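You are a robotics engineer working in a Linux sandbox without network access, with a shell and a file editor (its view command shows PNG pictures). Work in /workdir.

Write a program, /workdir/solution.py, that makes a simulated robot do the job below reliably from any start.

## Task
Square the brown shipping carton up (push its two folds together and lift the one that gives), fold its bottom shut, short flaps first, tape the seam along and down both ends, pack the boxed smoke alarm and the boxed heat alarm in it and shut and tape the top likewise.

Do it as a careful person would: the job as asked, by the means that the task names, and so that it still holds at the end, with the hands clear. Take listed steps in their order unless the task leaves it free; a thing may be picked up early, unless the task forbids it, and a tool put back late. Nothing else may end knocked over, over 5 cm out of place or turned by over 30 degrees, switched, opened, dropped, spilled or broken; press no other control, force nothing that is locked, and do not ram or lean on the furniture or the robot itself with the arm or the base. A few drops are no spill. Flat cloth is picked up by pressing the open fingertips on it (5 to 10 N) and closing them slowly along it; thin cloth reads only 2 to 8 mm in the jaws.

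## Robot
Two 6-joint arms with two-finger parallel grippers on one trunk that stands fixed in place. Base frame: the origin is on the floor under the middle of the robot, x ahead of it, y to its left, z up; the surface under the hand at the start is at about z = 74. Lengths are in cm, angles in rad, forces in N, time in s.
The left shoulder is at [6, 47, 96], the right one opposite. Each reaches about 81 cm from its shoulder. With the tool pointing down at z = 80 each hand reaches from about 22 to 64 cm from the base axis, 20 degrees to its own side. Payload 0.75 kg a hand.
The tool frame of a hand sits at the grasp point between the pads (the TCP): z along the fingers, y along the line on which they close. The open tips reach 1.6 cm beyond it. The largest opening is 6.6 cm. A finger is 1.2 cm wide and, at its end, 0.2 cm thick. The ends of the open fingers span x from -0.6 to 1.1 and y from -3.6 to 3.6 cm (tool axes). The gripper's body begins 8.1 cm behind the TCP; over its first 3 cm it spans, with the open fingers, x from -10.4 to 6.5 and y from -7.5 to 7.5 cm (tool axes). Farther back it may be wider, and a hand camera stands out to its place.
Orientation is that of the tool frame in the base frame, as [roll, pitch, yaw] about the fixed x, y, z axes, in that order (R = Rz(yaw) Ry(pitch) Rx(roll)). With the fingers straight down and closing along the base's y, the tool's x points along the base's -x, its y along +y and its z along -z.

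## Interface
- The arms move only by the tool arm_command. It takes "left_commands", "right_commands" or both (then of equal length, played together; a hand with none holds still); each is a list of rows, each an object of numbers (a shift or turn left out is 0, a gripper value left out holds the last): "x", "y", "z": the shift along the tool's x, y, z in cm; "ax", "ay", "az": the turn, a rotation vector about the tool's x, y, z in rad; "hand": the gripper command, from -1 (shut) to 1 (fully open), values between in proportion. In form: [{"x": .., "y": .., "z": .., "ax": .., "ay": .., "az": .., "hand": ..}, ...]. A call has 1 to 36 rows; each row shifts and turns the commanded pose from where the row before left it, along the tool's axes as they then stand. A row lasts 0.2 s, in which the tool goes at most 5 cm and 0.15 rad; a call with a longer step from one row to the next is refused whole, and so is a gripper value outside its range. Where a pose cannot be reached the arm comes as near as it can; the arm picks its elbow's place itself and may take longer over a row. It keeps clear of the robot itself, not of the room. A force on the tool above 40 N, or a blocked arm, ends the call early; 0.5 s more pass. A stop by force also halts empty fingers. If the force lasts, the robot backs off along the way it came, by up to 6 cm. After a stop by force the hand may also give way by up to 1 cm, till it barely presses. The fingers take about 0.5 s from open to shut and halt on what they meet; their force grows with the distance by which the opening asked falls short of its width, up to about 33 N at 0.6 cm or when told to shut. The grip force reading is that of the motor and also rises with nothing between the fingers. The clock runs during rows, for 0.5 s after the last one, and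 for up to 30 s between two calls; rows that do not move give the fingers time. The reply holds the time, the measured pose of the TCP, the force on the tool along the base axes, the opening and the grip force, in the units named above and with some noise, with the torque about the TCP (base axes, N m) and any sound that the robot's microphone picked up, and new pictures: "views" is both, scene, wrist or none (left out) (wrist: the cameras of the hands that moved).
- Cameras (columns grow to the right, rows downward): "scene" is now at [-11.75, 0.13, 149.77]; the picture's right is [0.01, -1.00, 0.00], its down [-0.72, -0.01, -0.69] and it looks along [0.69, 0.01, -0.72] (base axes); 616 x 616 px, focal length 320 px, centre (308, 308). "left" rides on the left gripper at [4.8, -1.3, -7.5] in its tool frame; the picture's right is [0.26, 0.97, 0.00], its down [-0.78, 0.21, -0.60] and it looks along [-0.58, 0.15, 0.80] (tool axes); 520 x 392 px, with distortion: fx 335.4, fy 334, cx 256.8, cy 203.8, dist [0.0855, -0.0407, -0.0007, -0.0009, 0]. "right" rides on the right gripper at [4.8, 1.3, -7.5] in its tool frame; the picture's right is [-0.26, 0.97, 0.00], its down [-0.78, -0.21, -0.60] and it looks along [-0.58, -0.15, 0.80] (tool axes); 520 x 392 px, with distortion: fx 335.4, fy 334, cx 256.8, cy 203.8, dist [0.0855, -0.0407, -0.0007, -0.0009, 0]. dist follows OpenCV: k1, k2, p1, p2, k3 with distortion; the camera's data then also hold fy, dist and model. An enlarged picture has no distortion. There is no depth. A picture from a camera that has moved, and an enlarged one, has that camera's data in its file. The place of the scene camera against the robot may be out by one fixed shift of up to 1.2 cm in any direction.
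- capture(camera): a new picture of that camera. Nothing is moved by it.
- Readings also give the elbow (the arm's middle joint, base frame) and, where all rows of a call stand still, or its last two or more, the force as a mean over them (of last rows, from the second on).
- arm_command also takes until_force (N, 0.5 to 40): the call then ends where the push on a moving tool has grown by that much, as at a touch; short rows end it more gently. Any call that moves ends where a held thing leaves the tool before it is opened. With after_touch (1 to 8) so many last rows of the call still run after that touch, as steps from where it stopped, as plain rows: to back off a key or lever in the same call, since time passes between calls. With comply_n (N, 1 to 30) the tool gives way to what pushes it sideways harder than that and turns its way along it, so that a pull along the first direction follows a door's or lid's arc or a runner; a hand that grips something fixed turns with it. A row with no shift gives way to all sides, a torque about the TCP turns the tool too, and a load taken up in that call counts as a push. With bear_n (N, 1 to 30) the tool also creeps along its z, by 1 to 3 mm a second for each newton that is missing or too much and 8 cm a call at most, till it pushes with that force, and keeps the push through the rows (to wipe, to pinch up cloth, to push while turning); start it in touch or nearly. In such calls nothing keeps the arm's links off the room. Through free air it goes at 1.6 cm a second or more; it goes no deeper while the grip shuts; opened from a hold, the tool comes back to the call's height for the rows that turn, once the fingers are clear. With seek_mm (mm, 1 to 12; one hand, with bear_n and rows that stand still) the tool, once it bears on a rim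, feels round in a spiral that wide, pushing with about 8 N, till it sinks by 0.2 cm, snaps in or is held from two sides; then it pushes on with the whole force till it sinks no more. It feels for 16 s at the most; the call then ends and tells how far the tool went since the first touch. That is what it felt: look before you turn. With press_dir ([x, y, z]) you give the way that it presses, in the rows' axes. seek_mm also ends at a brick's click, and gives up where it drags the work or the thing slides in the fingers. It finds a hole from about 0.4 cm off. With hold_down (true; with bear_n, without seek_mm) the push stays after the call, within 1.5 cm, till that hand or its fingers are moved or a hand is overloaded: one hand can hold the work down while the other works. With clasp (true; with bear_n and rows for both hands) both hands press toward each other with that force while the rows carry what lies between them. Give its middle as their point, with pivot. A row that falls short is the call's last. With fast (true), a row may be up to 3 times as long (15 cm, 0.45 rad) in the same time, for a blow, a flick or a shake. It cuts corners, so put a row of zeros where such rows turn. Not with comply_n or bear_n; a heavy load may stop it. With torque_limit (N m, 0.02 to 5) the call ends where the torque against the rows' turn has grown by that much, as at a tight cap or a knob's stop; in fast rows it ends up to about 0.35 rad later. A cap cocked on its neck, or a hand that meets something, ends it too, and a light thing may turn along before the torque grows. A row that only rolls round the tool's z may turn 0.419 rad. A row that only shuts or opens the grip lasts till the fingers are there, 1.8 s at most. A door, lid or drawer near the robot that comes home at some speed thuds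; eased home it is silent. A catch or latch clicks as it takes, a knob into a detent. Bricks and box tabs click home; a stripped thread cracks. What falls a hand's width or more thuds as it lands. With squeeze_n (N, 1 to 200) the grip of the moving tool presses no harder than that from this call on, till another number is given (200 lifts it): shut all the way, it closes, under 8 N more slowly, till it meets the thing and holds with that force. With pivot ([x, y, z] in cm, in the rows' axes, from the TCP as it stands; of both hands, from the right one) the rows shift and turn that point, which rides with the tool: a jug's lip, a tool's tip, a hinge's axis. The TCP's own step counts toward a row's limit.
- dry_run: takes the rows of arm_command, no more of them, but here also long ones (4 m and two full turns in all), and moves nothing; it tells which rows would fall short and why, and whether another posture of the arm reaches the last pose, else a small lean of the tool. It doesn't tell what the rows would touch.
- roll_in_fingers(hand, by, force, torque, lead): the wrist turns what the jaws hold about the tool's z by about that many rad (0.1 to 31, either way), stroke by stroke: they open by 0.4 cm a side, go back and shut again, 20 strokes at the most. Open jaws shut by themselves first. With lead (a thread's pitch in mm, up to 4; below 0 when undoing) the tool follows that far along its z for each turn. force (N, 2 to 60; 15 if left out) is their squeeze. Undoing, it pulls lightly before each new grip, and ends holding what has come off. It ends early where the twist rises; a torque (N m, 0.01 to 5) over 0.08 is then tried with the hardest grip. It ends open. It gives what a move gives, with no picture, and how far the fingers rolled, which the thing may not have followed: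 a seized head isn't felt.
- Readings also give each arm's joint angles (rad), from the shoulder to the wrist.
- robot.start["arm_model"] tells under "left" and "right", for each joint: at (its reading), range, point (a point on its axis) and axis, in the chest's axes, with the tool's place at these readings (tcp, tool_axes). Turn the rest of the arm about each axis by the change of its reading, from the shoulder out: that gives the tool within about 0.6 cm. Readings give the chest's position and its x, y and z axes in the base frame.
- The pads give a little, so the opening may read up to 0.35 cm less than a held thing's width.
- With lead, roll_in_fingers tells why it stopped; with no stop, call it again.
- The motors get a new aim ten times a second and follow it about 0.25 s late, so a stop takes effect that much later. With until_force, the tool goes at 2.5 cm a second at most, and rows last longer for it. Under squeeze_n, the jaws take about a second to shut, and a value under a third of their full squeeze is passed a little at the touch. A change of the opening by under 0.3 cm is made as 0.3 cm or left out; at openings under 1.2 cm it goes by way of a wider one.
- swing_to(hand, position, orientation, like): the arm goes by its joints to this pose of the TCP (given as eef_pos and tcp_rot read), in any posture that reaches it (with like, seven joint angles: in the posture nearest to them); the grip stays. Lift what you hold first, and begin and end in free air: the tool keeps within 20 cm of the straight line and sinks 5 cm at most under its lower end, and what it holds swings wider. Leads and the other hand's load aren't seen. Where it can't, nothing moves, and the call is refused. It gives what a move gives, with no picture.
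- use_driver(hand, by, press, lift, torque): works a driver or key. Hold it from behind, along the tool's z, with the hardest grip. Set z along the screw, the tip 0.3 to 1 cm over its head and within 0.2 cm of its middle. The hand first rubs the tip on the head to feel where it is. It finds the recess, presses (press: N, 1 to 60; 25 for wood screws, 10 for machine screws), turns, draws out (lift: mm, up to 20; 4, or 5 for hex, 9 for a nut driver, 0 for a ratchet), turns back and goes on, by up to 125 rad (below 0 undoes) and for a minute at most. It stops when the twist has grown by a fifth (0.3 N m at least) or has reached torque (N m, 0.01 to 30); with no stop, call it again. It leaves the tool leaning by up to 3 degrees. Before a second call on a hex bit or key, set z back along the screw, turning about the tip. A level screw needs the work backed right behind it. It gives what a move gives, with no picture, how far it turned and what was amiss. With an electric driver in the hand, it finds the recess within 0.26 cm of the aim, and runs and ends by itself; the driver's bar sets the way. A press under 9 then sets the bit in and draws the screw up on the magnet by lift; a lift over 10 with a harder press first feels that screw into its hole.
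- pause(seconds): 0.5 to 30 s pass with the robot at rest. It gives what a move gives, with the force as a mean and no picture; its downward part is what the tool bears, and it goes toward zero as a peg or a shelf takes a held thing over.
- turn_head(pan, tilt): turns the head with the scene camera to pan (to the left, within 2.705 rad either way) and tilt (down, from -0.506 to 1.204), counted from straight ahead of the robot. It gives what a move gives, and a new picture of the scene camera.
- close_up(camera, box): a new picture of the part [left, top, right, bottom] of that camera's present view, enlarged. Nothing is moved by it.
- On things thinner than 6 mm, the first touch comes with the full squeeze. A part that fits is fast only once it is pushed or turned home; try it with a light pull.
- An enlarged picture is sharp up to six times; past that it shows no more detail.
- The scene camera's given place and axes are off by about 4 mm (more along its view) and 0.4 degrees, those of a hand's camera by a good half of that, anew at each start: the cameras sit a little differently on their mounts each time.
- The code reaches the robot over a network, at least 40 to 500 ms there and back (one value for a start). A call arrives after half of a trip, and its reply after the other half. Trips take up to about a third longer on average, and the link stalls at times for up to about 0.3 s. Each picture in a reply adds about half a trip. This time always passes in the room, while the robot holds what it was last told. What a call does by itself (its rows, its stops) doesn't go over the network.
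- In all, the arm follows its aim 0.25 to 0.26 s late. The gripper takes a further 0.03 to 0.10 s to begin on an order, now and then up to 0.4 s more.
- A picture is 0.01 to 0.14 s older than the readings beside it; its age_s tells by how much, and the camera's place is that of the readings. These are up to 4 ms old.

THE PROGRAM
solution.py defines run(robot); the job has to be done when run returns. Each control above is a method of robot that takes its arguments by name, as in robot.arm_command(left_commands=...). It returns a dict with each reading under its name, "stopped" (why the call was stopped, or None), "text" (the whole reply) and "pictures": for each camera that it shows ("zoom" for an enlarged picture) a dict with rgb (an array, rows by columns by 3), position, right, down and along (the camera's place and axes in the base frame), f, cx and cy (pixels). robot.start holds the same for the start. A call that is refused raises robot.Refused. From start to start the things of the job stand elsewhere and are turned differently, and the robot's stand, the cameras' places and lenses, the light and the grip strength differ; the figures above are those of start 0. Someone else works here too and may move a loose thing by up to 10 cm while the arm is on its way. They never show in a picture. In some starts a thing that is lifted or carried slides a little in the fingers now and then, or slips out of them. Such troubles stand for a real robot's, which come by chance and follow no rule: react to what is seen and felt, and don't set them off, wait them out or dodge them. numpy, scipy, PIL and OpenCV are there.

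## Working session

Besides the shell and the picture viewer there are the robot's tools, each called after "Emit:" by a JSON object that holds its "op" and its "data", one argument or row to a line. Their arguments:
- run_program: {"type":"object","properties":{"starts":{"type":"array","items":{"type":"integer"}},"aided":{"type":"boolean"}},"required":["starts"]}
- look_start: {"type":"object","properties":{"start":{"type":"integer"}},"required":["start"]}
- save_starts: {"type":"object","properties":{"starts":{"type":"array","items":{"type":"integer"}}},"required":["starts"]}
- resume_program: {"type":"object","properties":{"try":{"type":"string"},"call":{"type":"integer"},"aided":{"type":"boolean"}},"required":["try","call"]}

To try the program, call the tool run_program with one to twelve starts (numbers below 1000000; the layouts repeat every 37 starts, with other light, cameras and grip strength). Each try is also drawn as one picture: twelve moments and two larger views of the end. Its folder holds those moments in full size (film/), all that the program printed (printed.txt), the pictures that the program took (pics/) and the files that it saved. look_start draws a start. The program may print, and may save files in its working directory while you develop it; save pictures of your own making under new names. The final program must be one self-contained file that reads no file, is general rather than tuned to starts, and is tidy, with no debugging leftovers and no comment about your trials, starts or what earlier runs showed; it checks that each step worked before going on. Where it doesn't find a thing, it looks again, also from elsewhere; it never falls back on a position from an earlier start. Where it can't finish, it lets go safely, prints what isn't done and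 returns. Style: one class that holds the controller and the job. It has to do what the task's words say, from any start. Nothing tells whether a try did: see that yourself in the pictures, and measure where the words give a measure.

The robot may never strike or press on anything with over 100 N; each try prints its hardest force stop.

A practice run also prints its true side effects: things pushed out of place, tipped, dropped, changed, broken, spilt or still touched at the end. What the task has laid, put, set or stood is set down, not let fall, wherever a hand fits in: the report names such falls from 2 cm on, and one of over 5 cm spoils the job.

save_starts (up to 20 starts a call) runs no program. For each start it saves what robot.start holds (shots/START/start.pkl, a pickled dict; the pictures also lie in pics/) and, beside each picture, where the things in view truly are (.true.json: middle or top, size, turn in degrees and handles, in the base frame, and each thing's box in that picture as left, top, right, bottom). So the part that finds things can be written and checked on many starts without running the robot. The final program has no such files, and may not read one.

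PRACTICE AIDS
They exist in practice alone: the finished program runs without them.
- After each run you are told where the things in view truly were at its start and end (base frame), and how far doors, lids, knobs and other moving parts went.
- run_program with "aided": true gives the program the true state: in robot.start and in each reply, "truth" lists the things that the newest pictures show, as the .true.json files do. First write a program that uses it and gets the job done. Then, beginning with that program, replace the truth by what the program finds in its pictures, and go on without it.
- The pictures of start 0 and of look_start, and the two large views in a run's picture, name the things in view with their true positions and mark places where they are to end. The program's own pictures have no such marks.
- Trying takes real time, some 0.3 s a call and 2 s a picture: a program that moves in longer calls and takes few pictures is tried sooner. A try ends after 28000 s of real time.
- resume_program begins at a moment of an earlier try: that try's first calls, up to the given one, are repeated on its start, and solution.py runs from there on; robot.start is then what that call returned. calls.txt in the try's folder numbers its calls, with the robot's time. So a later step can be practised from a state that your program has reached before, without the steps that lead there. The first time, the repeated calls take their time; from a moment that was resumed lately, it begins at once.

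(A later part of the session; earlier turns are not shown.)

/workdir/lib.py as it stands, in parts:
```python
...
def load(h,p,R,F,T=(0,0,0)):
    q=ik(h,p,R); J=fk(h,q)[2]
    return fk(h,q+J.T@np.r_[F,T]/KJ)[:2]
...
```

View /workdir/m.png

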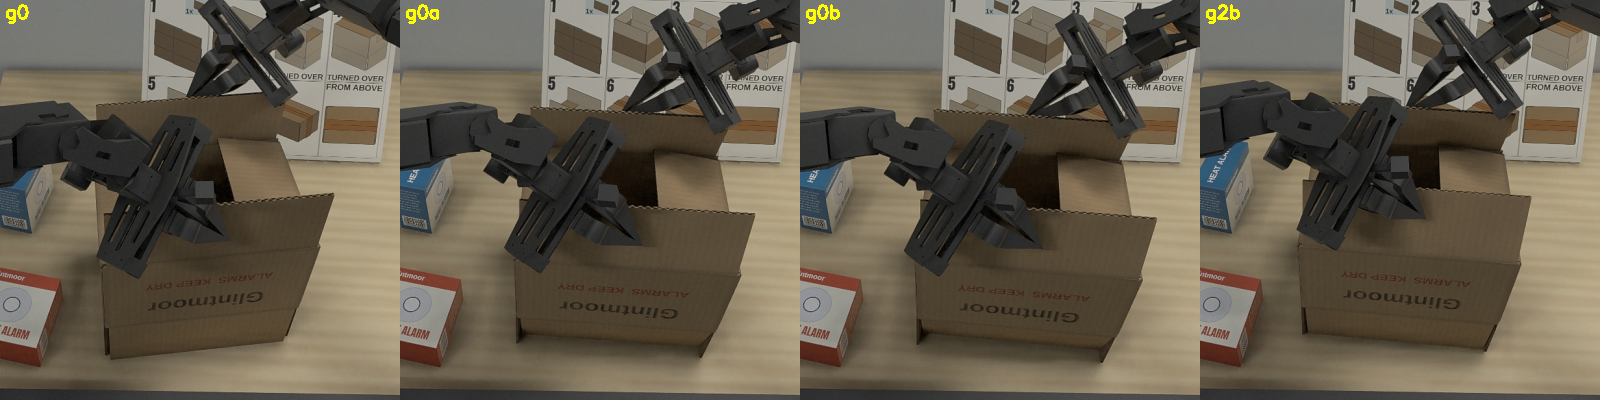

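```bash
cd /workdir; ls; cat lib.py
```

```text
e1.py
e10.py
e11.py
e12.py
e13.py
e2.py
e3.py
e4.py
e5.py
e6.py
e7.py
e8.py
e9.py
e9b.py
fitk.py
geo.py
grid.py
lib.py
m.png
m2.png
maps.py
mk.sh
mont.py
pics
runs
shots
solution.py
start0
t1.py
tab.py
import numpy as np, cv2, json
from scipy.spatial.transform import Rotation as Rot
np.set_printoptions(precision=2,suppress=True,linewidth=160)
def unit(v):
    v=np.asarray(v,float); return v/np.linalg.norm(v)
def rv(v): return Rot.from_rotvec(np.asarray(v,float)).as_matrix()
def Rz(a): return rv([0,0,np.radians(a)])
def Ry(a): return rv([0,np.radians(a),0])
def Rx(a): return rv([np.radians(a),0,0])
def logR(R): return Rot.from_matrix(R).as_rotvec()
DOWN=np.diag([-1.,1,-1])
def frame(z,y):
    z=unit(z); y=np.asarray(y,float); y=unit(y-z*(y@z)); return np.column_stack([np.cross(y,z),y,z])
class Bot:
    def __init__(s,robot):
        s.r=robot; s.last=robot.start; s.n=0
        s.cmd={h:s.pose(h) for h in('left','right')}
    def pose(s,h):
        return np.array(s.last[h+'_eef_pos'],float),Rot.from_euler('xyz',s.last[h+'_tcp_rot']).as_matrix()
    def rows(s,h,way,n=None,speed=3.0,turn=0.12):
        p,R=s.cmd[h]; out=[]; poses=[]
        for w in way:
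            q=p if w[0] is None else np.asarray(w[0],float); Q=R if w[1] is None else w[1]
            a=logR(R.T@Q)
            k=n or max(1,int(np.ceil(max(np.linalg.norm(q-p)/speed,np.linalg.norm(a)/turn))))
            p0,R0=p,R
            for i in range(1,k+1):
                pn=p0+(q-p0)*i/k; Rn=R0@rv(a*i/k)
                d=R.T@(pn-p); t=logR(R.T@Rn)
                row=dict(x=d[0],y=d[1],z=d[2],ax=t[0],ay=t[1],az=t[2])
                row={k_:float(v) for k_,v in row.items()}
                if len(w)>2 and w[2] is not None: row['hand']=float(w[2])
                out.append(row); p,R=pn,Rn; poses.append((p,R))
        return out,poses
    def go(s,left=None,right=None,n=None,speed=3.0,turn=0.12,**kw):
        ways={h:w for h,w in(('left',left),('right',right)) if w is not None}
        ways={h:(w if isinstance(w,list) else [w]) for h,w in ways.items()}
        if n is None and len(ways)==2 and all(len(w)==1 for w in ways.values()):
            n=max(len(s.rows(h,w,None,speed,turn)[0]) for h,w in ways.items())
        rs={h:s.rows(h,w,n,speed,turn) for h,w in ways.items()}
        N=max(len(r[0]) for r in rs.values())
        for h,(r,ps) in rs.items():
            while len(r)<N: r.append({'x':0.0}); ps.append(ps[-1])
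        for i in range(0,N,36):
            s.last=s.r.arm_command(**{h+'_commands':r[0][i:i+36] for h,r in rs.items()},**kw)
            for l in s.last['text'].split('\n'):
                if not l.startswith(('hardest','stops so','stopped','time','left_','right_','chest','head','left joints','right joints','truth')): print('  TEXT',l[:300])
            if s.last['stopped'] or 'out of reach' in s.last['text']:
                print('  STOP',s.last['stopped'])
                for h in rs: s.cmd[h]=s.pose(h)
                return s.last
            for h in rs: s.cmd[h]=rs[h][1][min(N,i+36)-1]
        return s.last
    def grip(s,h,v,**kw):
        return s.go(**{h:[(None,None,v)]},**kw)
    def swing(s,h,p,R,**kw):
        s.last=s.r.swing_to(hand=h,position=[float(x) for x in p],orientation=[float(x) for x in Rot.from_matrix(R).as_euler('xyz')],**kw)
        s.cmd[h]=(np.array(p,float),R)
    def show(s,tag='',hands=('left','right')):
        for h in hands:
            p,R=s.pose(h); q,Q=s.cmd[h]
            print(f"{tag} t={s.last['time']:.0f} {h[0]} p={p} err={p-q} rot={np.degrees(logR(R@Q.T)).round(1)} F={np.array(s.last[h+'_force'])} w={s.last[h+'_gripper_width']}")
    def pic(s,name,cam='scene',box=None):
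        r=s.r.capture(camera=cam) if box is None else s.r.close_up(camera=cam,box=[int(b) for b in box])
        p=r['pictures'][cam if box is None else 'zoom']
        cv2.imwrite(name+'.png',p['rgb'][:,:,::-1])
        json.dump({k:(v.tolist() if hasattr(v,'tolist') else v) for k,v in p.items() if k!='rgb'}|{'truth':r.get('truth'),'read':{k:v for k,v in s.last.items() if k.startswith(('left','right'))}},open(name+'.json','w'))
        s.truth={t['name'].replace('brown shipping carton ',''):t for t in (r.get('truth') or [])}
        return p
    def look(s,name,c,half=25):
        cam=s.r.capture(camera='scene')['pictures']['scene'] if not hasattr(s,'cam') else s.cam
        s.cam=cam
        d=np.asarray(c,float)-cam['position']; z=d@cam['along']
        u=cam['cx']+cam['f']*(d@cam['right'])/z; v=cam['cy']+cam['f']*(d@cam['down'])/z; k=half*cam['f']/z
        u=np.clip(u,k,616-k); v=np.clip(v,k,616-k)
        return s.pic(name,'scene',[u-k,v-k,u+k,v+k])
    def head(s,pan,tilt):
        s.last=s.r.turn_head(pan=pan,tilt=tilt); s.cam=s.last['pictures']['scene']
    def ang(s,tag=''):
        T=s.truth
        c=T.get('brown shipping carton',{})
        print(tag,'carton',c.get('centre'),c.get('yaw'),c.get('tilt'),{k.replace(' flap','').replace('bottom','B').replace('top','T'):t['now'] for k,t in T.items() if 'now' in t})
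SH={'left':np.array([6.,47,96]),'right':np.array([6.,-47,96])}
SG={'left':np.array([-1,1,1,-1,1,-1.]),'right':np.ones(6)}
LO=np.array([-3.054,-1.815,0.035,-3.054,-1.832,-3.054]); HI=np.array([3.054,1.221,3.106,3.054,2.199,3.054])
def fk(h,q):
    a=np.asarray(q)*SG[h]; e=np.eye(3)
    R0=rv(e[2]*a[0]); R1=R0@rv(e[1]*a[1]); el=SH[h]+R1@[5.96,0,30]
    R2=R1@rv(e[1]*a[2]); w=el+R2@[0,0,30]; R3=R2@rv(e[2]*a[3]); R4=R3@rv(e[1]*a[4]); R5=R4@rv(e[2]*a[5])
    p=w+R5@[0,0,19.98]
    ax=np.array([e[2],R0[:,1],R0[:,1],R2[:,2],R3[:,1],R5[:,2]])*SG[h][:,None]
    pts=np.array([SH[h],SH[h],el,w,w,w])
    J=np.vstack([np.cross(ax,p-pts).T/100,ax.T])
    return p,R5,J,el,w
def ik(h,p,R,flip=False):
    w=np.asarray(p)-R[:,2]*19.98-SH[h]; r=np.hypot(w[0],w[1]); d=np.linalg.norm(w); L=np.hypot(5.96,30); o=np.arctan2(5.96,30)
    c=(d*d-L*L-900)/(60*L)
    if abs(c)>1: return None
    e=np.arccos(c); q0=np.arctan2(w[1],w[0]); q1=np.arctan2(r,w[2])-np.arctan2(30*np.sin(e),L+30*np.cos(e))-o; q2=e+o
    M=(rv([0,0,q0])@rv([0,q1+q2,0])).T@R
    s=-1 if flip else 1
    q4=s*np.arccos(np.clip(M[2,2],-1,1)); q3=np.arctan2(s*M[1,2],s*M[0,2]); q5=np.arctan2(s*M[2,1],-s*M[2,0])
    return np.array([q0,q1,q2,q3,q4,q5])*SG[h]
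def joints(last,h): return np.delete(np.array(last[h+'_joint angles']),2)
def settle(b,tol=0.12,tries=3,gain=0.8,**goal):
    for i in range(tries):
        e={h:np.asarray(g,float)-b.pose(h)[0] for h,g in goal.items()}
        w={h:(b.cmd[h][0]+gain*d,None) for h,d in e.items() if np.linalg.norm(d)>tol}
        if not w: break
        b.go(**w,n=1)
KJ=np.array([74,270,280,74,160,11.])
def load(h,p,R,F,T=(0,0,0)):
    q=ik(h,p,R); J=fk(h,q)[2]
    return fk(h,q+J.T@np.r_[F,T]/KJ)[:2]
CAMP={'left':np.array([4.8,-1.3,-7.5]),'right':np.array([4.8,1.3,-7.5])}
def camR(h):
    s=1 if h=='left' else -1
    u,_,v=np.linalg.svd(np.column_stack([[0.26*s,0.97,0],[-0.78,0.21*s,-0.6],[-0.58,0.15*s,0.8]])); return u@v
def aim(h,c,t,down=(0,0,-1)):
    a=unit(np.asarray(t,float)-c); d=np.asarray(down,float); d=unit(d-a*(d@a))
    R=np.column_stack([np.cross(d,a),d,a])@camR(h).T
    return np.asarray(c,float)-R@CAMP[h],R
def jroute(b,**goal):
    """joint-interpolated way to poses"""
    qs={h:(joints(b.last,h),ik(h,g[0],g[1])) for h,g in goal.items()}
    for h,(a,q) in qs.items():
        assert q is not None and np.all(q*SG[h]>LO) and np.all(q*SG[h]<HI),(h,q)
    n=max(int(np.ceil(np.abs(q-a).max()/0.07)) for a,q in qs.values())+1
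    while True:
        w={h:[fk(h,a+(q-a)*i/n)[:2]+tuple(goal[h][2:]) for i in range(1,n+1)] for h,(a,q) in qs.items()}
        ok=all(np.linalg.norm(x[0]-y[0])<4.5 and np.linalg.norm(logR(x[1].T@y[1]))<0.14 for h,l in w.items() for x,y in zip([b.cmd[h]]+l,l))
        if ok: break
        n+=3
    return b.go(**w,n=1)
def tube(b):
    T=b.truth; g=lambda n:np.array(T[n]['centre']) if n in T else None
    return g('left wall'),g('right wall'),g('brown shipping carton'),g('back wall')

def margin(h,path,flip):
    m=9; prev=None
    for w in path:
        q=ik(h,w[0],w[1],flip)
        if q is None: return -9
        a=q*SG[h]; m=min(m,(a-LO).min(),(HI-a).min())
        if prev is not None and np.abs(q-prev).max()>3: return -5
        prev=q
    return m
def enter(b,h,path):
    ms=[margin(h,path,f) for f in(False,True)]; f=ms[1]>ms[0]; print('enter',h,np.array(ms))
    q=ik(h,path[0][0],path[0][1],f)
    b.swing(h,path[0][0],path[0][1],like=[float(x) for x in np.insert(q,2,0)])
    if len(path[0])>2: b.grip(h,path[0][2])
def both(b,ws,**kw):
    return b.go(**{h:[x[h] for x in ws] for h in ws[0]},**kw)
```

```bash
cd /workdir; cat e8.py e9.py e10.py; cat grid.py; cat mk.sh
```

```text
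def run(robot):
    b=Bot(robot)
    c0=np.array([42.2,-13.6,74]); M=Rz(-95+90); O=c0+12*M[:,1]
    def W(u,z,x=0): return O+M@[x,-u,z]
    def loc(p): q=M.T@(p-O); return np.array([q[0],-q[1],q[2]])
    b.swing('left',[36,25,105],DOWN)
    C=np.array([-0.6,0,1.6])
    def Lp(u,z,F=(0,0,0),t=27): R=M@Rx(-t)@Rz(-90)@DOWN; return load('left',W(u,z)-R@C,R,M@np.array(F,float))+(-1,)
    def Rp(u,z,F=(0,0,0),t=27): R=M@Rx(t)@Rz(90)@DOWN; return load('right',W(u,z)-R@C,R,M@np.array(F,float))+(-1,)
    def tip(h):
        p,R=b.pose(h); return loc(p+R@C)
    def rep(k):
        b.look('g%s'%k,W(15,8),28); T=b.truth; c=T.get('brown shipping carton',{})
        print(k,tip('left'),tip('right'),b.last['right_force'],[T[n]['now'] for n in('left wall','right wall') if n in T][:1],c.get('centre'),c.get('tilt'))
    b.go(left=Lp(-.5,16),right=Rp(42,16))
    b.go(left=Lp(-.5,2),right=Rp(42,2))
    b.go(left=Lp(-.5,.5,(0,0,-6)),n=3)
    ul=tip('left')[1]
    b.go(right=Rp(42,.75),speed=0.6)
    b.go(right=(b.cmd['right'][0]+2*M[:,1],None),speed=0.7); rep('00')
    b.go(left=Lp(ul,.5,(0,-8,-6)),right=Rp(39.3,.9,(0,18,0)),n=5); rep('01')
    b.go(right=Rp(39.3,3.2,(0,18,0)),n=6); rep('02')
    uc=tip('left')[1]+24
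    for k,th in enumerate((20,35,50)):
        t=np.radians(th); r=17 if th<30 else 16
        b.go(left=Lp(ul,.5,(0,0,-5),27),right=Rp(uc+r*np.cos(t),r*np.sin(t)+.3,(0,8 if th<30 else 0,0),min(45,20+th*0.7)),speed=1); rep('1%d'%k)
    uc=tip('left')[1]+24
    b.go(right=[Rp(uc+17.5*np.cos(t),17.5*np.sin(t),t=45) for t in np.radians([40,25,10])]+[Rp(uc+22,6,t=45),Rp(uc+24,14,t=45)],speed=1.5); rep('20')
    th0=b.truth['left wall']['now']
    w=2.8
    def S(th,press=0.,back=0.):
        t=np.radians(th); tl=np.radians(min(45,90-th/2))
        A=np.array([uc,.35])+17*np.array([np.cos(t),np.sin(t)])
        z=np.array([-np.sin(tl),-np.cos(tl)]); y=np.array([-np.cos(tl),np.sin(tl)]); n=np.array([np.sin(t),-np.cos(t)])
        r1=([0,1],A[1]+.35-y[1]*w/2)
        r2=(y,y@(A+.35*n)+w/2) if np.degrees(tl)<90-th else (n,n@A+.35+n@y*w/2)
        m=np.linalg.solve([r1[0],r2[0]],[r1[1],r2[1]])-z*(1.6+back)-press*np.array([np.cos(t),np.sin(t)])
        R=M@Rx(np.degrees(tl))@DOWN
        return W(m[0],m[1]),R,w/3.3-1
    b.go(right=S(th0,0,7)); b.go(right=S(th0,0,0),speed=1); rep('21')
    b.go(right=[S(th,0.0) for th in np.linspace(th0,65,8)[1:]],speed=1.5); rep('22')
    b.go(left=Lp(ul,.5,(0,0,-4),44)); rep('23')
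    b.go(right=[S(th,0.2) for th in (75,85,92)],speed=1.5); rep('24')
    b.go(left=Lp(ul-3,2,t=44)); b.go(left=Lp(ul-8,25,t=44)); b.go(left=([30,40,108],None));rep('25')
    for k,(a0,a1) in enumerate(((92,105),(105,120),(120,145))):
        b.go(right=[S(th,.3) for th in np.linspace(a0,a1,4)[1:]],speed=1.5); rep('3%d'%k)
    robot.pause(seconds=5)
    for k,(a0,a1) in enumerate(((145,120),(120,100),(100,80))):
        b.go(right=[S(th,.0) for th in np.linspace(a0,a1,4)[1:]],speed=1.5); rep('4%d'%k)
    b.go(right=S(70,0,10)); rep('50')
    robot.pause(seconds=20); rep('51')
def run(robot):
    b=Bot(robot)
    def rep(k,c=(38,-8,86),half=28):
        b.look('g%s'%k,c,half); T=b.truth; g=lambda n,k:T.get(n,{}).get(k)
        print(k,g('brown shipping carton','centre'),g('brown shipping carton','tilt'),g('left wall','now'),b.pose('left')[0],b.pose('right')[0],b.last['left_force'],b.last['right_force'])
    c=np.array([40.9,-17.1,83.4]); K=Rz(-3)
    def hands(c,K,rot,gap,F=0,g=15):
        out={}
        for h,s in(('left',1),('right',-1)):
            R=K@Ry(rot-90)@Rx(-s*(90-g))@Rz(s*90)@DOWN
            n=K[:,1]*s
            out[h]=load(h,c+n*(12.35+gap)-R@[0.6,0,1.6],R,-n*F)+(1,)
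        return out
    b.go(right=(b.cmd['right'][0]+[0,-3,8],None))
    ws=[hands(c+[0,0,18],K,0,4),hands(c,K,0,0)]+[hands(np.array([38,-8,94]),K,r,0) for r in(0,30,60,90)]
    for h in('left','right'): enter(b,h,[w[h] for w in ws])
    b.go(**hands(c,K,0,1.5),speed=2); b.go(**hands(c,K,0,0),speed=1); rep('0')
    b.go(**hands(c,K,0,0,12),n=4); rep('1')
    c1=np.array([38,-8,94.])
    b.go(**hands(c+[0,0,3],K,0,0,12),speed=1.5); rep('2')
    b.go(**hands(c+[0,0,11],K,0,0,12),speed=1.5); b.go(**hands(c1,np.eye(3),0,0,12),speed=1.5); rep('3')
    both(b,[hands(c1,np.eye(3),r,0,12) for r in np.linspace(0,90,19)[1:]],n=1); rep('4')
    c2=np.array([38,-8,74+14.8])
    b.go(**hands(c2,np.eye(3),90,0,12),speed=1); rep('5')
    b.go(**hands(c2,np.eye(3),90,0,0),n=3); b.go(**hands(c2,np.eye(3),90,3,0),speed=1); rep('6')
    print(tube(b)); b.ang()
def run(robot):
    b=Bot(robot)
    def rep(k,c=(36,-8,95),half=24):
        b.look('g%s'%k,c,half); T=b.truth; g=lambda n,k='now':T.get(n,{}).get(k)
        print(k,g('brown shipping carton','centre'),g('brown shipping carton','tilt'),g('left wall'),'B',[g(n+' bottom flap') for n in('left','right','front','back')],'T',[g(n+' top flap') for n in('left','right','front','back')],b.last['left_force'],b.last['right_force'])
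    c=np.array([36.2,-7.75,94.85]); K=Rz(4.7)
    def hands(be,r=6,off=0):
        out={}; a=np.radians(be)
        for h,s in(('left',1),('right',-1)):
            t=np.interp(be,[0,90,135],[45,30,15])
            R=K@Rx(-s*t)@Rz(s*90)@DOWN; n=K[:,1]*s; z=np.array([0,0,1.])
            N=n*np.cos(a)+z*np.sin(a)
            p=c+n*12.17+r*(-n*np.sin(a)+z*np.cos(a))+N*(0.18+off+0.6*abs(N@R[:,0]))-R[:,2]*1.6
            out[h]=(p,R,-1)
        return out
    b.go(**{h:(b.cmd[h][0]+[0,s*3,10],None) for h,s in(('left',1),('right',-1))})
    ws=[hands(0,6,5)]+[hands(x) for x in range(0,150,10)]
    for h in('left','right'): enter(b,h,[w[h] for w in ws])
    for k,be in enumerate((45,90,115,145)):
        both(b,[hands(x) for x in range(0,be+1,5)],speed=1.5); rep('%da'%k)
        both(b,[hands(x) for x in range(be,-6,-10)],speed=1.5); rep('%db'%k)
import sys,cv2,numpy as np,glob,os
# grid.py run cols size names...
run=sorted(glob.glob('runs/*'))[-1] if sys.argv[1]=='-' else glob.glob('runs/'+sys.argv[1]+'*')[0]
cols=int(sys.argv[2]); S=int(sys.argv[3]); ims=[]
for n in sys.argv[4:]:
    for f in sorted(glob.glob(f'{run}/{n}.png')):
        im=cv2.imread(f); k=S/max(im.shape[:2]); im=cv2.resize(im,None,fx=k,fy=k,interpolation=cv2.INTER_AREA)
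        im=(255*(im/255.)**0.75).astype(np.uint8)
        cv2.putText(im,os.path.basename(f)[:-4],(5,18),0,0.6,(0,255,255),2); ims.append(im)
H=max(i.shape[0] for i in ims)
ims=[cv2.copyMakeBorder(i,0,H-i.shape[0],0,S-i.shape[1],0) for i in ims]
while len(ims)%cols: ims.append(ims[0]*0)
cv2.imwrite('m.png',np.vstack([np.hstack(ims[i:i+cols]) for i in range(0,len(ims),cols)]))
print(run,len(ims))
#!/bin/bash
cat lib.py $1 > solution.py
```

```bash
cd /workdir; cat e12.py e13.py e7.py; ls runs | tail -12; cat shots/0/../../pics/* 2>/dev/null | head -0; ls shots/0 pics | head -20
```

```text
c=np.array([32.95,-16.85,94.85]); K=Rz(-5.5); z=np.array([0,0,1.])
def longs(be,r=6.5,off=0):
    out={}; a=np.radians(be)
    for h,s in(('left',1),('right',-1)):
        n=-K[:,0]*s; N=n*np.cos(a)+z*np.sin(a)
        R=K@Rx(-s*42)@Rz(s*45)@DOWN
        p=c+[0,0,.35]+K[:,1]*s*2.0+n*8.67+r*(-n*np.sin(a)+z*np.cos(a))+N*(0.6+off)-R[:,2]*1.6
        out[h]=(p,R,-1)
    return out
ws=[longs(0,12,3)]+[longs(x) for x in range(0,91,10)]
print([margin(h,[w[h] for w in ws],f) for h in ws[0] for f in(0,1)])
def run(robot):
    b=Bot(robot)
    def rep(k,c=(33,-16,95),half=24):
        b.look('g%s'%k,c,half); T=b.truth; g=lambda n,k='now':T.get(n,{}).get(k)
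        print(k,g('brown shipping carton','centre'),g('brown shipping carton','yaw'),g('left wall'),'B',[g(n+' bottom flap') for n in('left','right','front','back')],'T',[g(n+' top flap') for n in('left','right','front','back')],b.last['left_force'],b.last['right_force'])
    for h in('left','right'): enter(b,h,[w[h] for w in ws])
    b.go(**longs(0,6.5,2)); rep('2')
    both(b,[longs(x) for x in range(0,46,5)],speed=1.5); rep('3')
    both(b,[longs(x) for x in range(50,96,5)],speed=1.5); rep('4')
    both(b,[longs(x,7,1) for x in range(80,10,-10)],speed=1.5)
    b.go(**longs(0,12,3))
    b.go(left=([30,15,108],None),right=([36,-40,108],None)); rep('5'); print(tube(b))
c=np.array([36.1,-7.3,94.85]); K=Rz(7.5); z=np.array([0,0,1.])
def hands(be,r=6,off=0):
    out={}; a=np.radians(be)
    for h,s in(('left',1),('right',-1)):
        t=np.interp(be,[0,90,135,160],[45,30,12,5])
        R=K@Rx(-s*t)@Rz(s*90)@DOWN; n=K[:,1]*s
        N=n*np.cos(a)+z*np.sin(a)
        p=c+n*12.17+r*(-n*np.sin(a)+z*np.cos(a))+N*(0.18+off+0.6*abs(N@R[:,0]))-R[:,2]*1.6
        out[h]=(p,R,-1)
    return out
def longs(be,r=6.5,off=0):
    out={}; a=np.radians(be)
    for h,s in(('left',1),('right',-1)):
        n=-K[:,0]*s; N=n*np.cos(a)+z*np.sin(a)
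        R=K@Rx(-s*45)@Rz(s*45)@DOWN
        p=c+[0,0,.35]+K[:,1]*s*np.interp(be,[40,80],[0,1.5])+n*8.67+r*(-n*np.sin(a)+z*np.cos(a))+N*(0.6+off)-R[:,2]*1.6
        out[h]=(p,R,-1)
    return out
ws=[longs(0,12,3)]+[longs(x) for x in range(0,91,10)]
print([margin(h,[w[h] for w in ws],f) for h in ws[0] for f in(0,1)])
def run(robot):
    b=Bot(robot)
    def rep(k,c=(36,-8,95),half=24):
        b.look('g%s'%k,c,half); T=b.truth; g=lambda n,k='now':T.get(n,{}).get(k)
        print(k,g('brown shipping carton','centre'),g('brown shipping carton','yaw'),g('left wall'),'B',[g(n+' bottom flap') for n in('left','right','front','back')],b.last['left_force'],b.last['right_force'])
    for k,t in enumerate((4,20)):
        both(b,[hands(x,5.8) for x in range(0,150,5)],speed=1.5); robot.pause(seconds=t); rep('s%da'%k)
        both(b,[hands(x) for x in range(140,-6,-10)],speed=1.5); rep('s%db'%k)
    b.go(**{h:(b.cmd[h][0]+[0,0,7],None) for h in b.cmd})
    for h in('left','right'): enter(b,h,[w[h] for w in ws])
    b.go(**longs(0,6.5,1.5)); rep('0')
    for k,t in enumerate((0.5,5,30)):
        both(b,[longs(x) for x in range(0 if k==0 else 30,96,5)],speed=1.5); robot.pause(seconds=t); rep('%da'%k)
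        both(b,[longs(x,6.5,1) for x in range(80,20,-10)],speed=1.5); rep('%db'%k)
    robot.pause(seconds=30); rep('3')
    b.go(**longs(20,12,3))
    b.go(left=([30,15,108],None),right=([36,-40,108],None)); rep('5'); print(tube(b))
def run(robot):
    b=Bot(robot)
    G=Rz(5); c=np.array([42.4,-53.8,76.9])
    gp=np.array([-4.6,-1.69,-0.2]); TR=Ry(-45)@DOWN      # tool in gun frame
    ROL=np.array([14.3,-5.15,0.1])
    g=c+G@gp
    b.head(-0.3,0.8)
    b.go(right=(g+[0,0,20],G@DOWN,1)); b.go(right=(g+[0,0,8],G@TR,0.5)); b.go(right=(g,None)); settle(b,right=g)
    b.grip('right',-1)
    b.go(right=(g+[0,0,14],None),speed=1.5)
    def GR(al): return Rx(-al)@np.column_stack([[0,0,-1],[0,-1,0],[-1,0,0]])
    def T(rol,al,F=(0,0,0)):
        G=GR(al); p=np.asarray(rol)+G@(gp-ROL); return load('right',p,G@TR,np.array(F)+[0,0,4],np.cross(np.asarray(rol)-p,F)/100)
    def rep(n,half=14):
        p,R=b.pose('right'); G=R@TR.T; rol=p+G@(ROL-gp)
        b.look(n,rol+[0,-2,3],half); t=b.truth.get('red tape gun',{})
        print(n,'rol',rol,'centre',p-G@gp,t.get('centre'),t.get('yaw'),t.get('tilt'),b.last['right_force'],b.last.get('sound'),[k for k in b.truth if 'tape' in k])
        b.pic('l'+n,'left',[130,60,390,256])
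    b.go(right=([38,-35,108],None))
    p,R=T([39,-36,90],0)
    b.go(right=(p,G@TR@Rz(-90))); b.go(right=(p,R))
    p,R=aim('left',[31,2,87],[39,-30,75],(0,0,1)); print(p,ik('left',p,R))
    b.swing('left',[36,25,105],DOWN); b.swing('left',p+[0,0,10],R); b.go(left=(p,R,1))
    b.go(right=T([39,-36,78],0)); rep('g0')
    b.go(right=T([39,-36,76.0],0,(0,0,-12)),speed=0.5); rep('g1')
    b.go(right=T([39,-30,76.0],0,(0,0,-12)),speed=0.5); rep('g2')
    b.go(right=T([39,-28,76.0],-25,(0,0,-12)),speed=0.5,turn=.06); rep('g3')
    b.go(right=T([39,-24,76.0],-25,(0,0,-12)),speed=0.5); rep('g4')
    b.go(right=T([39,-23,81],-25),speed=0.7); rep('g5')
019_start15
020_start15
021_start15
022_start15
023_start15
024_start15
025_start15
026_start15
027_start15
028_start15
029_start15
030_start15
pics:

shots/0:
pics
start.pkl
```

View /workdir/start0/pics/000_scene.png

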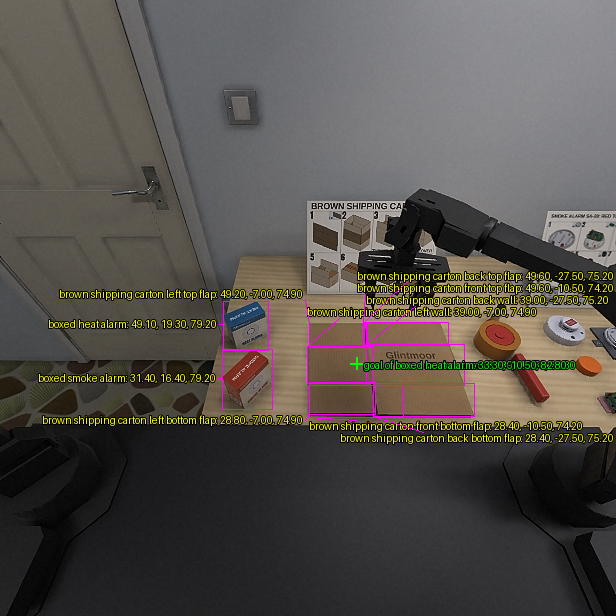

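```bash
cd /workdir; ls shots/0/pics; python3 -c "
import json
d=json.load(open('shots/0/pics/'+[f for f in __import__('os').listdir('shots/0/pics') if 'scene' in f and 'true' in f][0]))
for t in (d if isinstance(d,list) else d.get('things',d)): print(json.dumps(t)[:420])
"; ls runs/001*/ runs/002*/ | head -60
```

```text
000_left.json
000_left.png
000_left.true.json
000_right.json
000_right.png
000_right.true.json
000_scene.json
000_scene.png
000_scene.true.json
{"name": "boxed smoke alarm", "centre": [31.4, 16.4, 79.2], "size": [10.4, 5.2, 10.4], "yaw": 143.0, "tilt": 0, "foot_top_z": [74.0, 84.4], "box": [222, 349, 272, 409]}
{"name": "brown shipping carton inside", "top": [33.3, -10.5, 82.8], "size": [22.8, 15.8], "yaw": -90.0}
{"name": "boxed heat alarm", "centre": [49.1, 19.3, 79.2], "size": [10.4, 5.2, 10.4], "yaw": 123.0, "tilt": 0, "foot_top_z": [74.0, 84.4], "box": [223, 301, 268, 350]}
{"name": "brown shipping carton left bottom flap", "centre": [28.8, -7.0, 74.9], "handles": [[25.3, -9.7, 75.0]], "moves": "turns", "axis": [0.0, -1.0, 0.03], "pivot": [33.1, -7.0, 74.9], "now": 0.0, "shut_open": [90.0, 0.0], "box": [309, 382, 375, 414]}
{"name": "brown shipping carton front bottom flap", "centre": [28.4, -10.5, 74.2], "handles": [[24.9, -6.6, 74.2]], "moves": "turns", "axis": [0.0, 1.0, 0.0], "pivot": [32.7, -10.5, 74.2], "now": 0.0, "shut_open": [90.0, 0.0], "box": [309, 385, 403, 417]}
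{"name": "brown shipping carton left wall", "centre": [39.0, -7.0, 74.9], "moves": "turns", "axis": [-1.0, 0.0, 0.0], "pivot": [39.0, -15.5, 75.0], "now": 2.0, "shut_open": [90.0, 0.0], "box": [307, 346, 372, 383]}
{"name": "brown shipping carton back bottom flap", "centre": [28.4, -27.5, 75.2], "handles": [[24.9, -31.4, 75.2]], "moves": "turns", "axis": [0.0, -1.0, 0.0], "pivot": [32.7, -27.5, 75.2], "now": 0.0, "shut_open": [90.0, 0.0], "box": [373, 383, 474, 416]}
{"name": "brown shipping carton back wall", "centre": [39.0, -27.5, 75.2], "moves": "turns", "axis": [-1.0, 0.0, 0.0], "pivot": [39.0, -39.5, 75.0], "now": 178.0, "shut_open": [90.0, 0.0], "box": [366, 344, 464, 385]}
{"name": "brown shipping carton left top flap", "centre": [49.2, -7.0, 74.9], "handles": [[52.7, -7.0, 74.9]], "moves": "turns", "axis": [0.0, 1.0, -0.03], "pivot": [44.9, -7.0, 74.9], "now": 0.0, "shut_open": [90.0, 0.0], "box": [309, 323, 366, 347]}
{"name": "brown shipping carton front top flap", "centre": [49.6, -10.5, 74.2], "handles": [[53.1, -10.5, 74.2]], "moves": "turns", "axis": [0.0, -1.0, 0.0], "pivot": [45.3, -10.5, 74.2], "now": 0.0, "shut_open": [90.0, 0.0], "box": [363, 324, 367, 345]}
{"name": "brown shipping carton back top flap", "centre": [49.6, -27.5, 75.2], "handles": [[53.1, -27.5, 75.2]], "moves": "turns", "axis": [0.0, 1.0, 0.0], "pivot": [45.3, -27.5, 75.2], "now": 0.0, "shut_open": [90.0, 0.0], "box": [364, 322, 448, 345]}
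runs/002_start1/:
picsls: cannot access 'runs/001*/': No such file or directory
```

```bash
cd /workdir; ls runs; for d in runs/00*; do echo $d; ls $d | head -30 | tr '\n' ' '; ls $d/pics | head -8 | tr '\n' ' '; echo; done; cat e1.py
```

```text
002_start1
004_start0
005_start0
006_start0
007_start0
008_start0
009_start0
010_start0
011_start0
012_start0
013_start0
014_start0
015_start0
016_start0
017_start0
018_start0
019_start15
020_start15
021_start15
022_start15
023_start15
024_start15
025_start15
026_start15
027_start15
028_start15
029_start15
030_start15
runs/002_start1
pics 000_left.json 000_left.png 000_right.json 000_right.png 000_scene.json 000_scene.png 
runs/004_start0
a_boxes.png a_cart.png a_gun.png a_leaf.png a_leaf1.png a_leaf2.png a_leaf3.png a_leaf4.png a_scene.png a_scene2.png calls.txt film film.png pics printed.txt solution.py 000_left.json 000_left.png 000_right.json 000_right.png 000_scene.json 000_scene.png 002_scene.json 002_scene.png 
runs/005_start0
calls.txt film film.png g0.json g0.png g1.json g1.png g2.json g2.png h0.json h0.png h1.json h1.png h2.json h2.png h3.json h3.png h4.json h4.png pics printed.txt solution.py 000_left.json 000_left.png 000_right.json 000_right.png 000_scene.json 000_scene.png 010_scene.json 010_scene.png 
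runs/006_start0
calls.txt film film.png g0.json g0.png g1.json g1.png g2.json g2.png g3.json g3.png g4.json g4.png g5.json g5.png g6.json g6.png h0.json h0.png h1.json h1.png pics printed.txt solution.py 000_left.json 000_left.png 000_right.json 000_right.png 000_scene.json 000_scene.png 001_scene.json 001_scene.png 
runs/007_start0
calls.txt film film.png g0.json g0.png g1.json g1.png g2.json g2.png g3.json g3.png g4.json g4.png g5.json g5.png g6.json g6.png g7.json g7.png g8.json g8.png g9.json g9.png h0.json h0.png h1.json h1.png pics printed.txt solution.py 000_left.json 000_left.png 000_right.json 000_right.png 000_scene.json 000_scene.png 006_scene.json 006_scene.png 
runs/008_start0
calls.txt film film.png g0.json g0.png g1.json g1.png g2.json g2.png g3.json g3.png g4.json g4.png g5.json g5.png g6.json g6.png g7.json g7.png g8.json g8.png pics printed.txt solution.py 000_left.json 000_left.png 000_right.json 000_right.png 000_scene.json 000_scene.png 007_scene.json 007_scene.png 
runs/009_start0
calls.txt film film.png g00.json g00.png g01.json g01.png g02.json g02.png g03.json g03.png g04.json g04.png g10.json g10.png g11.json g11.png g12.json g12.png g13.json g13.png g14.json g14.png g20.json g20.png g21.json g21.png g22.json g22.png g23.json 000_left.json 000_left.png 000_right.json 000_right.png 000_scene.json 000_scene.png 010_scene.json 010_scene.png 
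def run(robot):
    b=Bot(robot); b.show('0')
    b.go(right=([32,-15,100],DOWN)); b.show('a',['right'])
    for i in range(3):
        b.go(right=(None,None)); b.show('zero',['right'])
    b.go(right=([45,-15,100],DOWN)); b.show('b',['right'])
    b.go(right=([32,-15,100],DOWN)); b.show('c',['right'])
    b.go(right=([32,-5,100],DOWN)); b.show('c',['right'])
    b.go(right=([32,-15,100],DOWN)); b.show('c',['right'])
    b.look('g0',[32,-15,110],20)
    b.go(right=([32,-15,100],Rz(90)@DOWN)); b.show('d',['right'])
    b.look('g1',[32,-15,110],20)
    b.go(right=([32,-15,100],Rz(0)@DOWN,-1)); b.show('d',['right'])
    b.look('g2',[32,-15,104],10)
    b.go(right=([48,-53,92],DOWN,1)); b.show('e',['right'])
    b.pic('h0','right')
    b.go(right=([50,-42,88],Rz(-90)@DOWN,1)); b.show('e',['right'])
    b.pic('h1','right')
    b.go(right=([52,-45,84],Rz(-90)@Ry(-25)@DOWN,1)); b.show('e',['right'])
    b.pic('h2','right')
    b.go(right=([53,-55,90],DOWN,1)); b.show('e',['right'])
    b.go(right=([52,-58,84],Rz(90)@DOWN,1)); b.show('e',['right'])
    b.pic('h3','right')
    b.go(right=([32,-56,100],DOWN,1)); b.show('e',['right'])
    b.pic('h4','right')
    print(b.last['text'])
```

```bash
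cd /workdir; python3 grid.py 004 2 600 a_leaf a_gun a_cart a_boxes
```

```text
runs/004_start0 4
```

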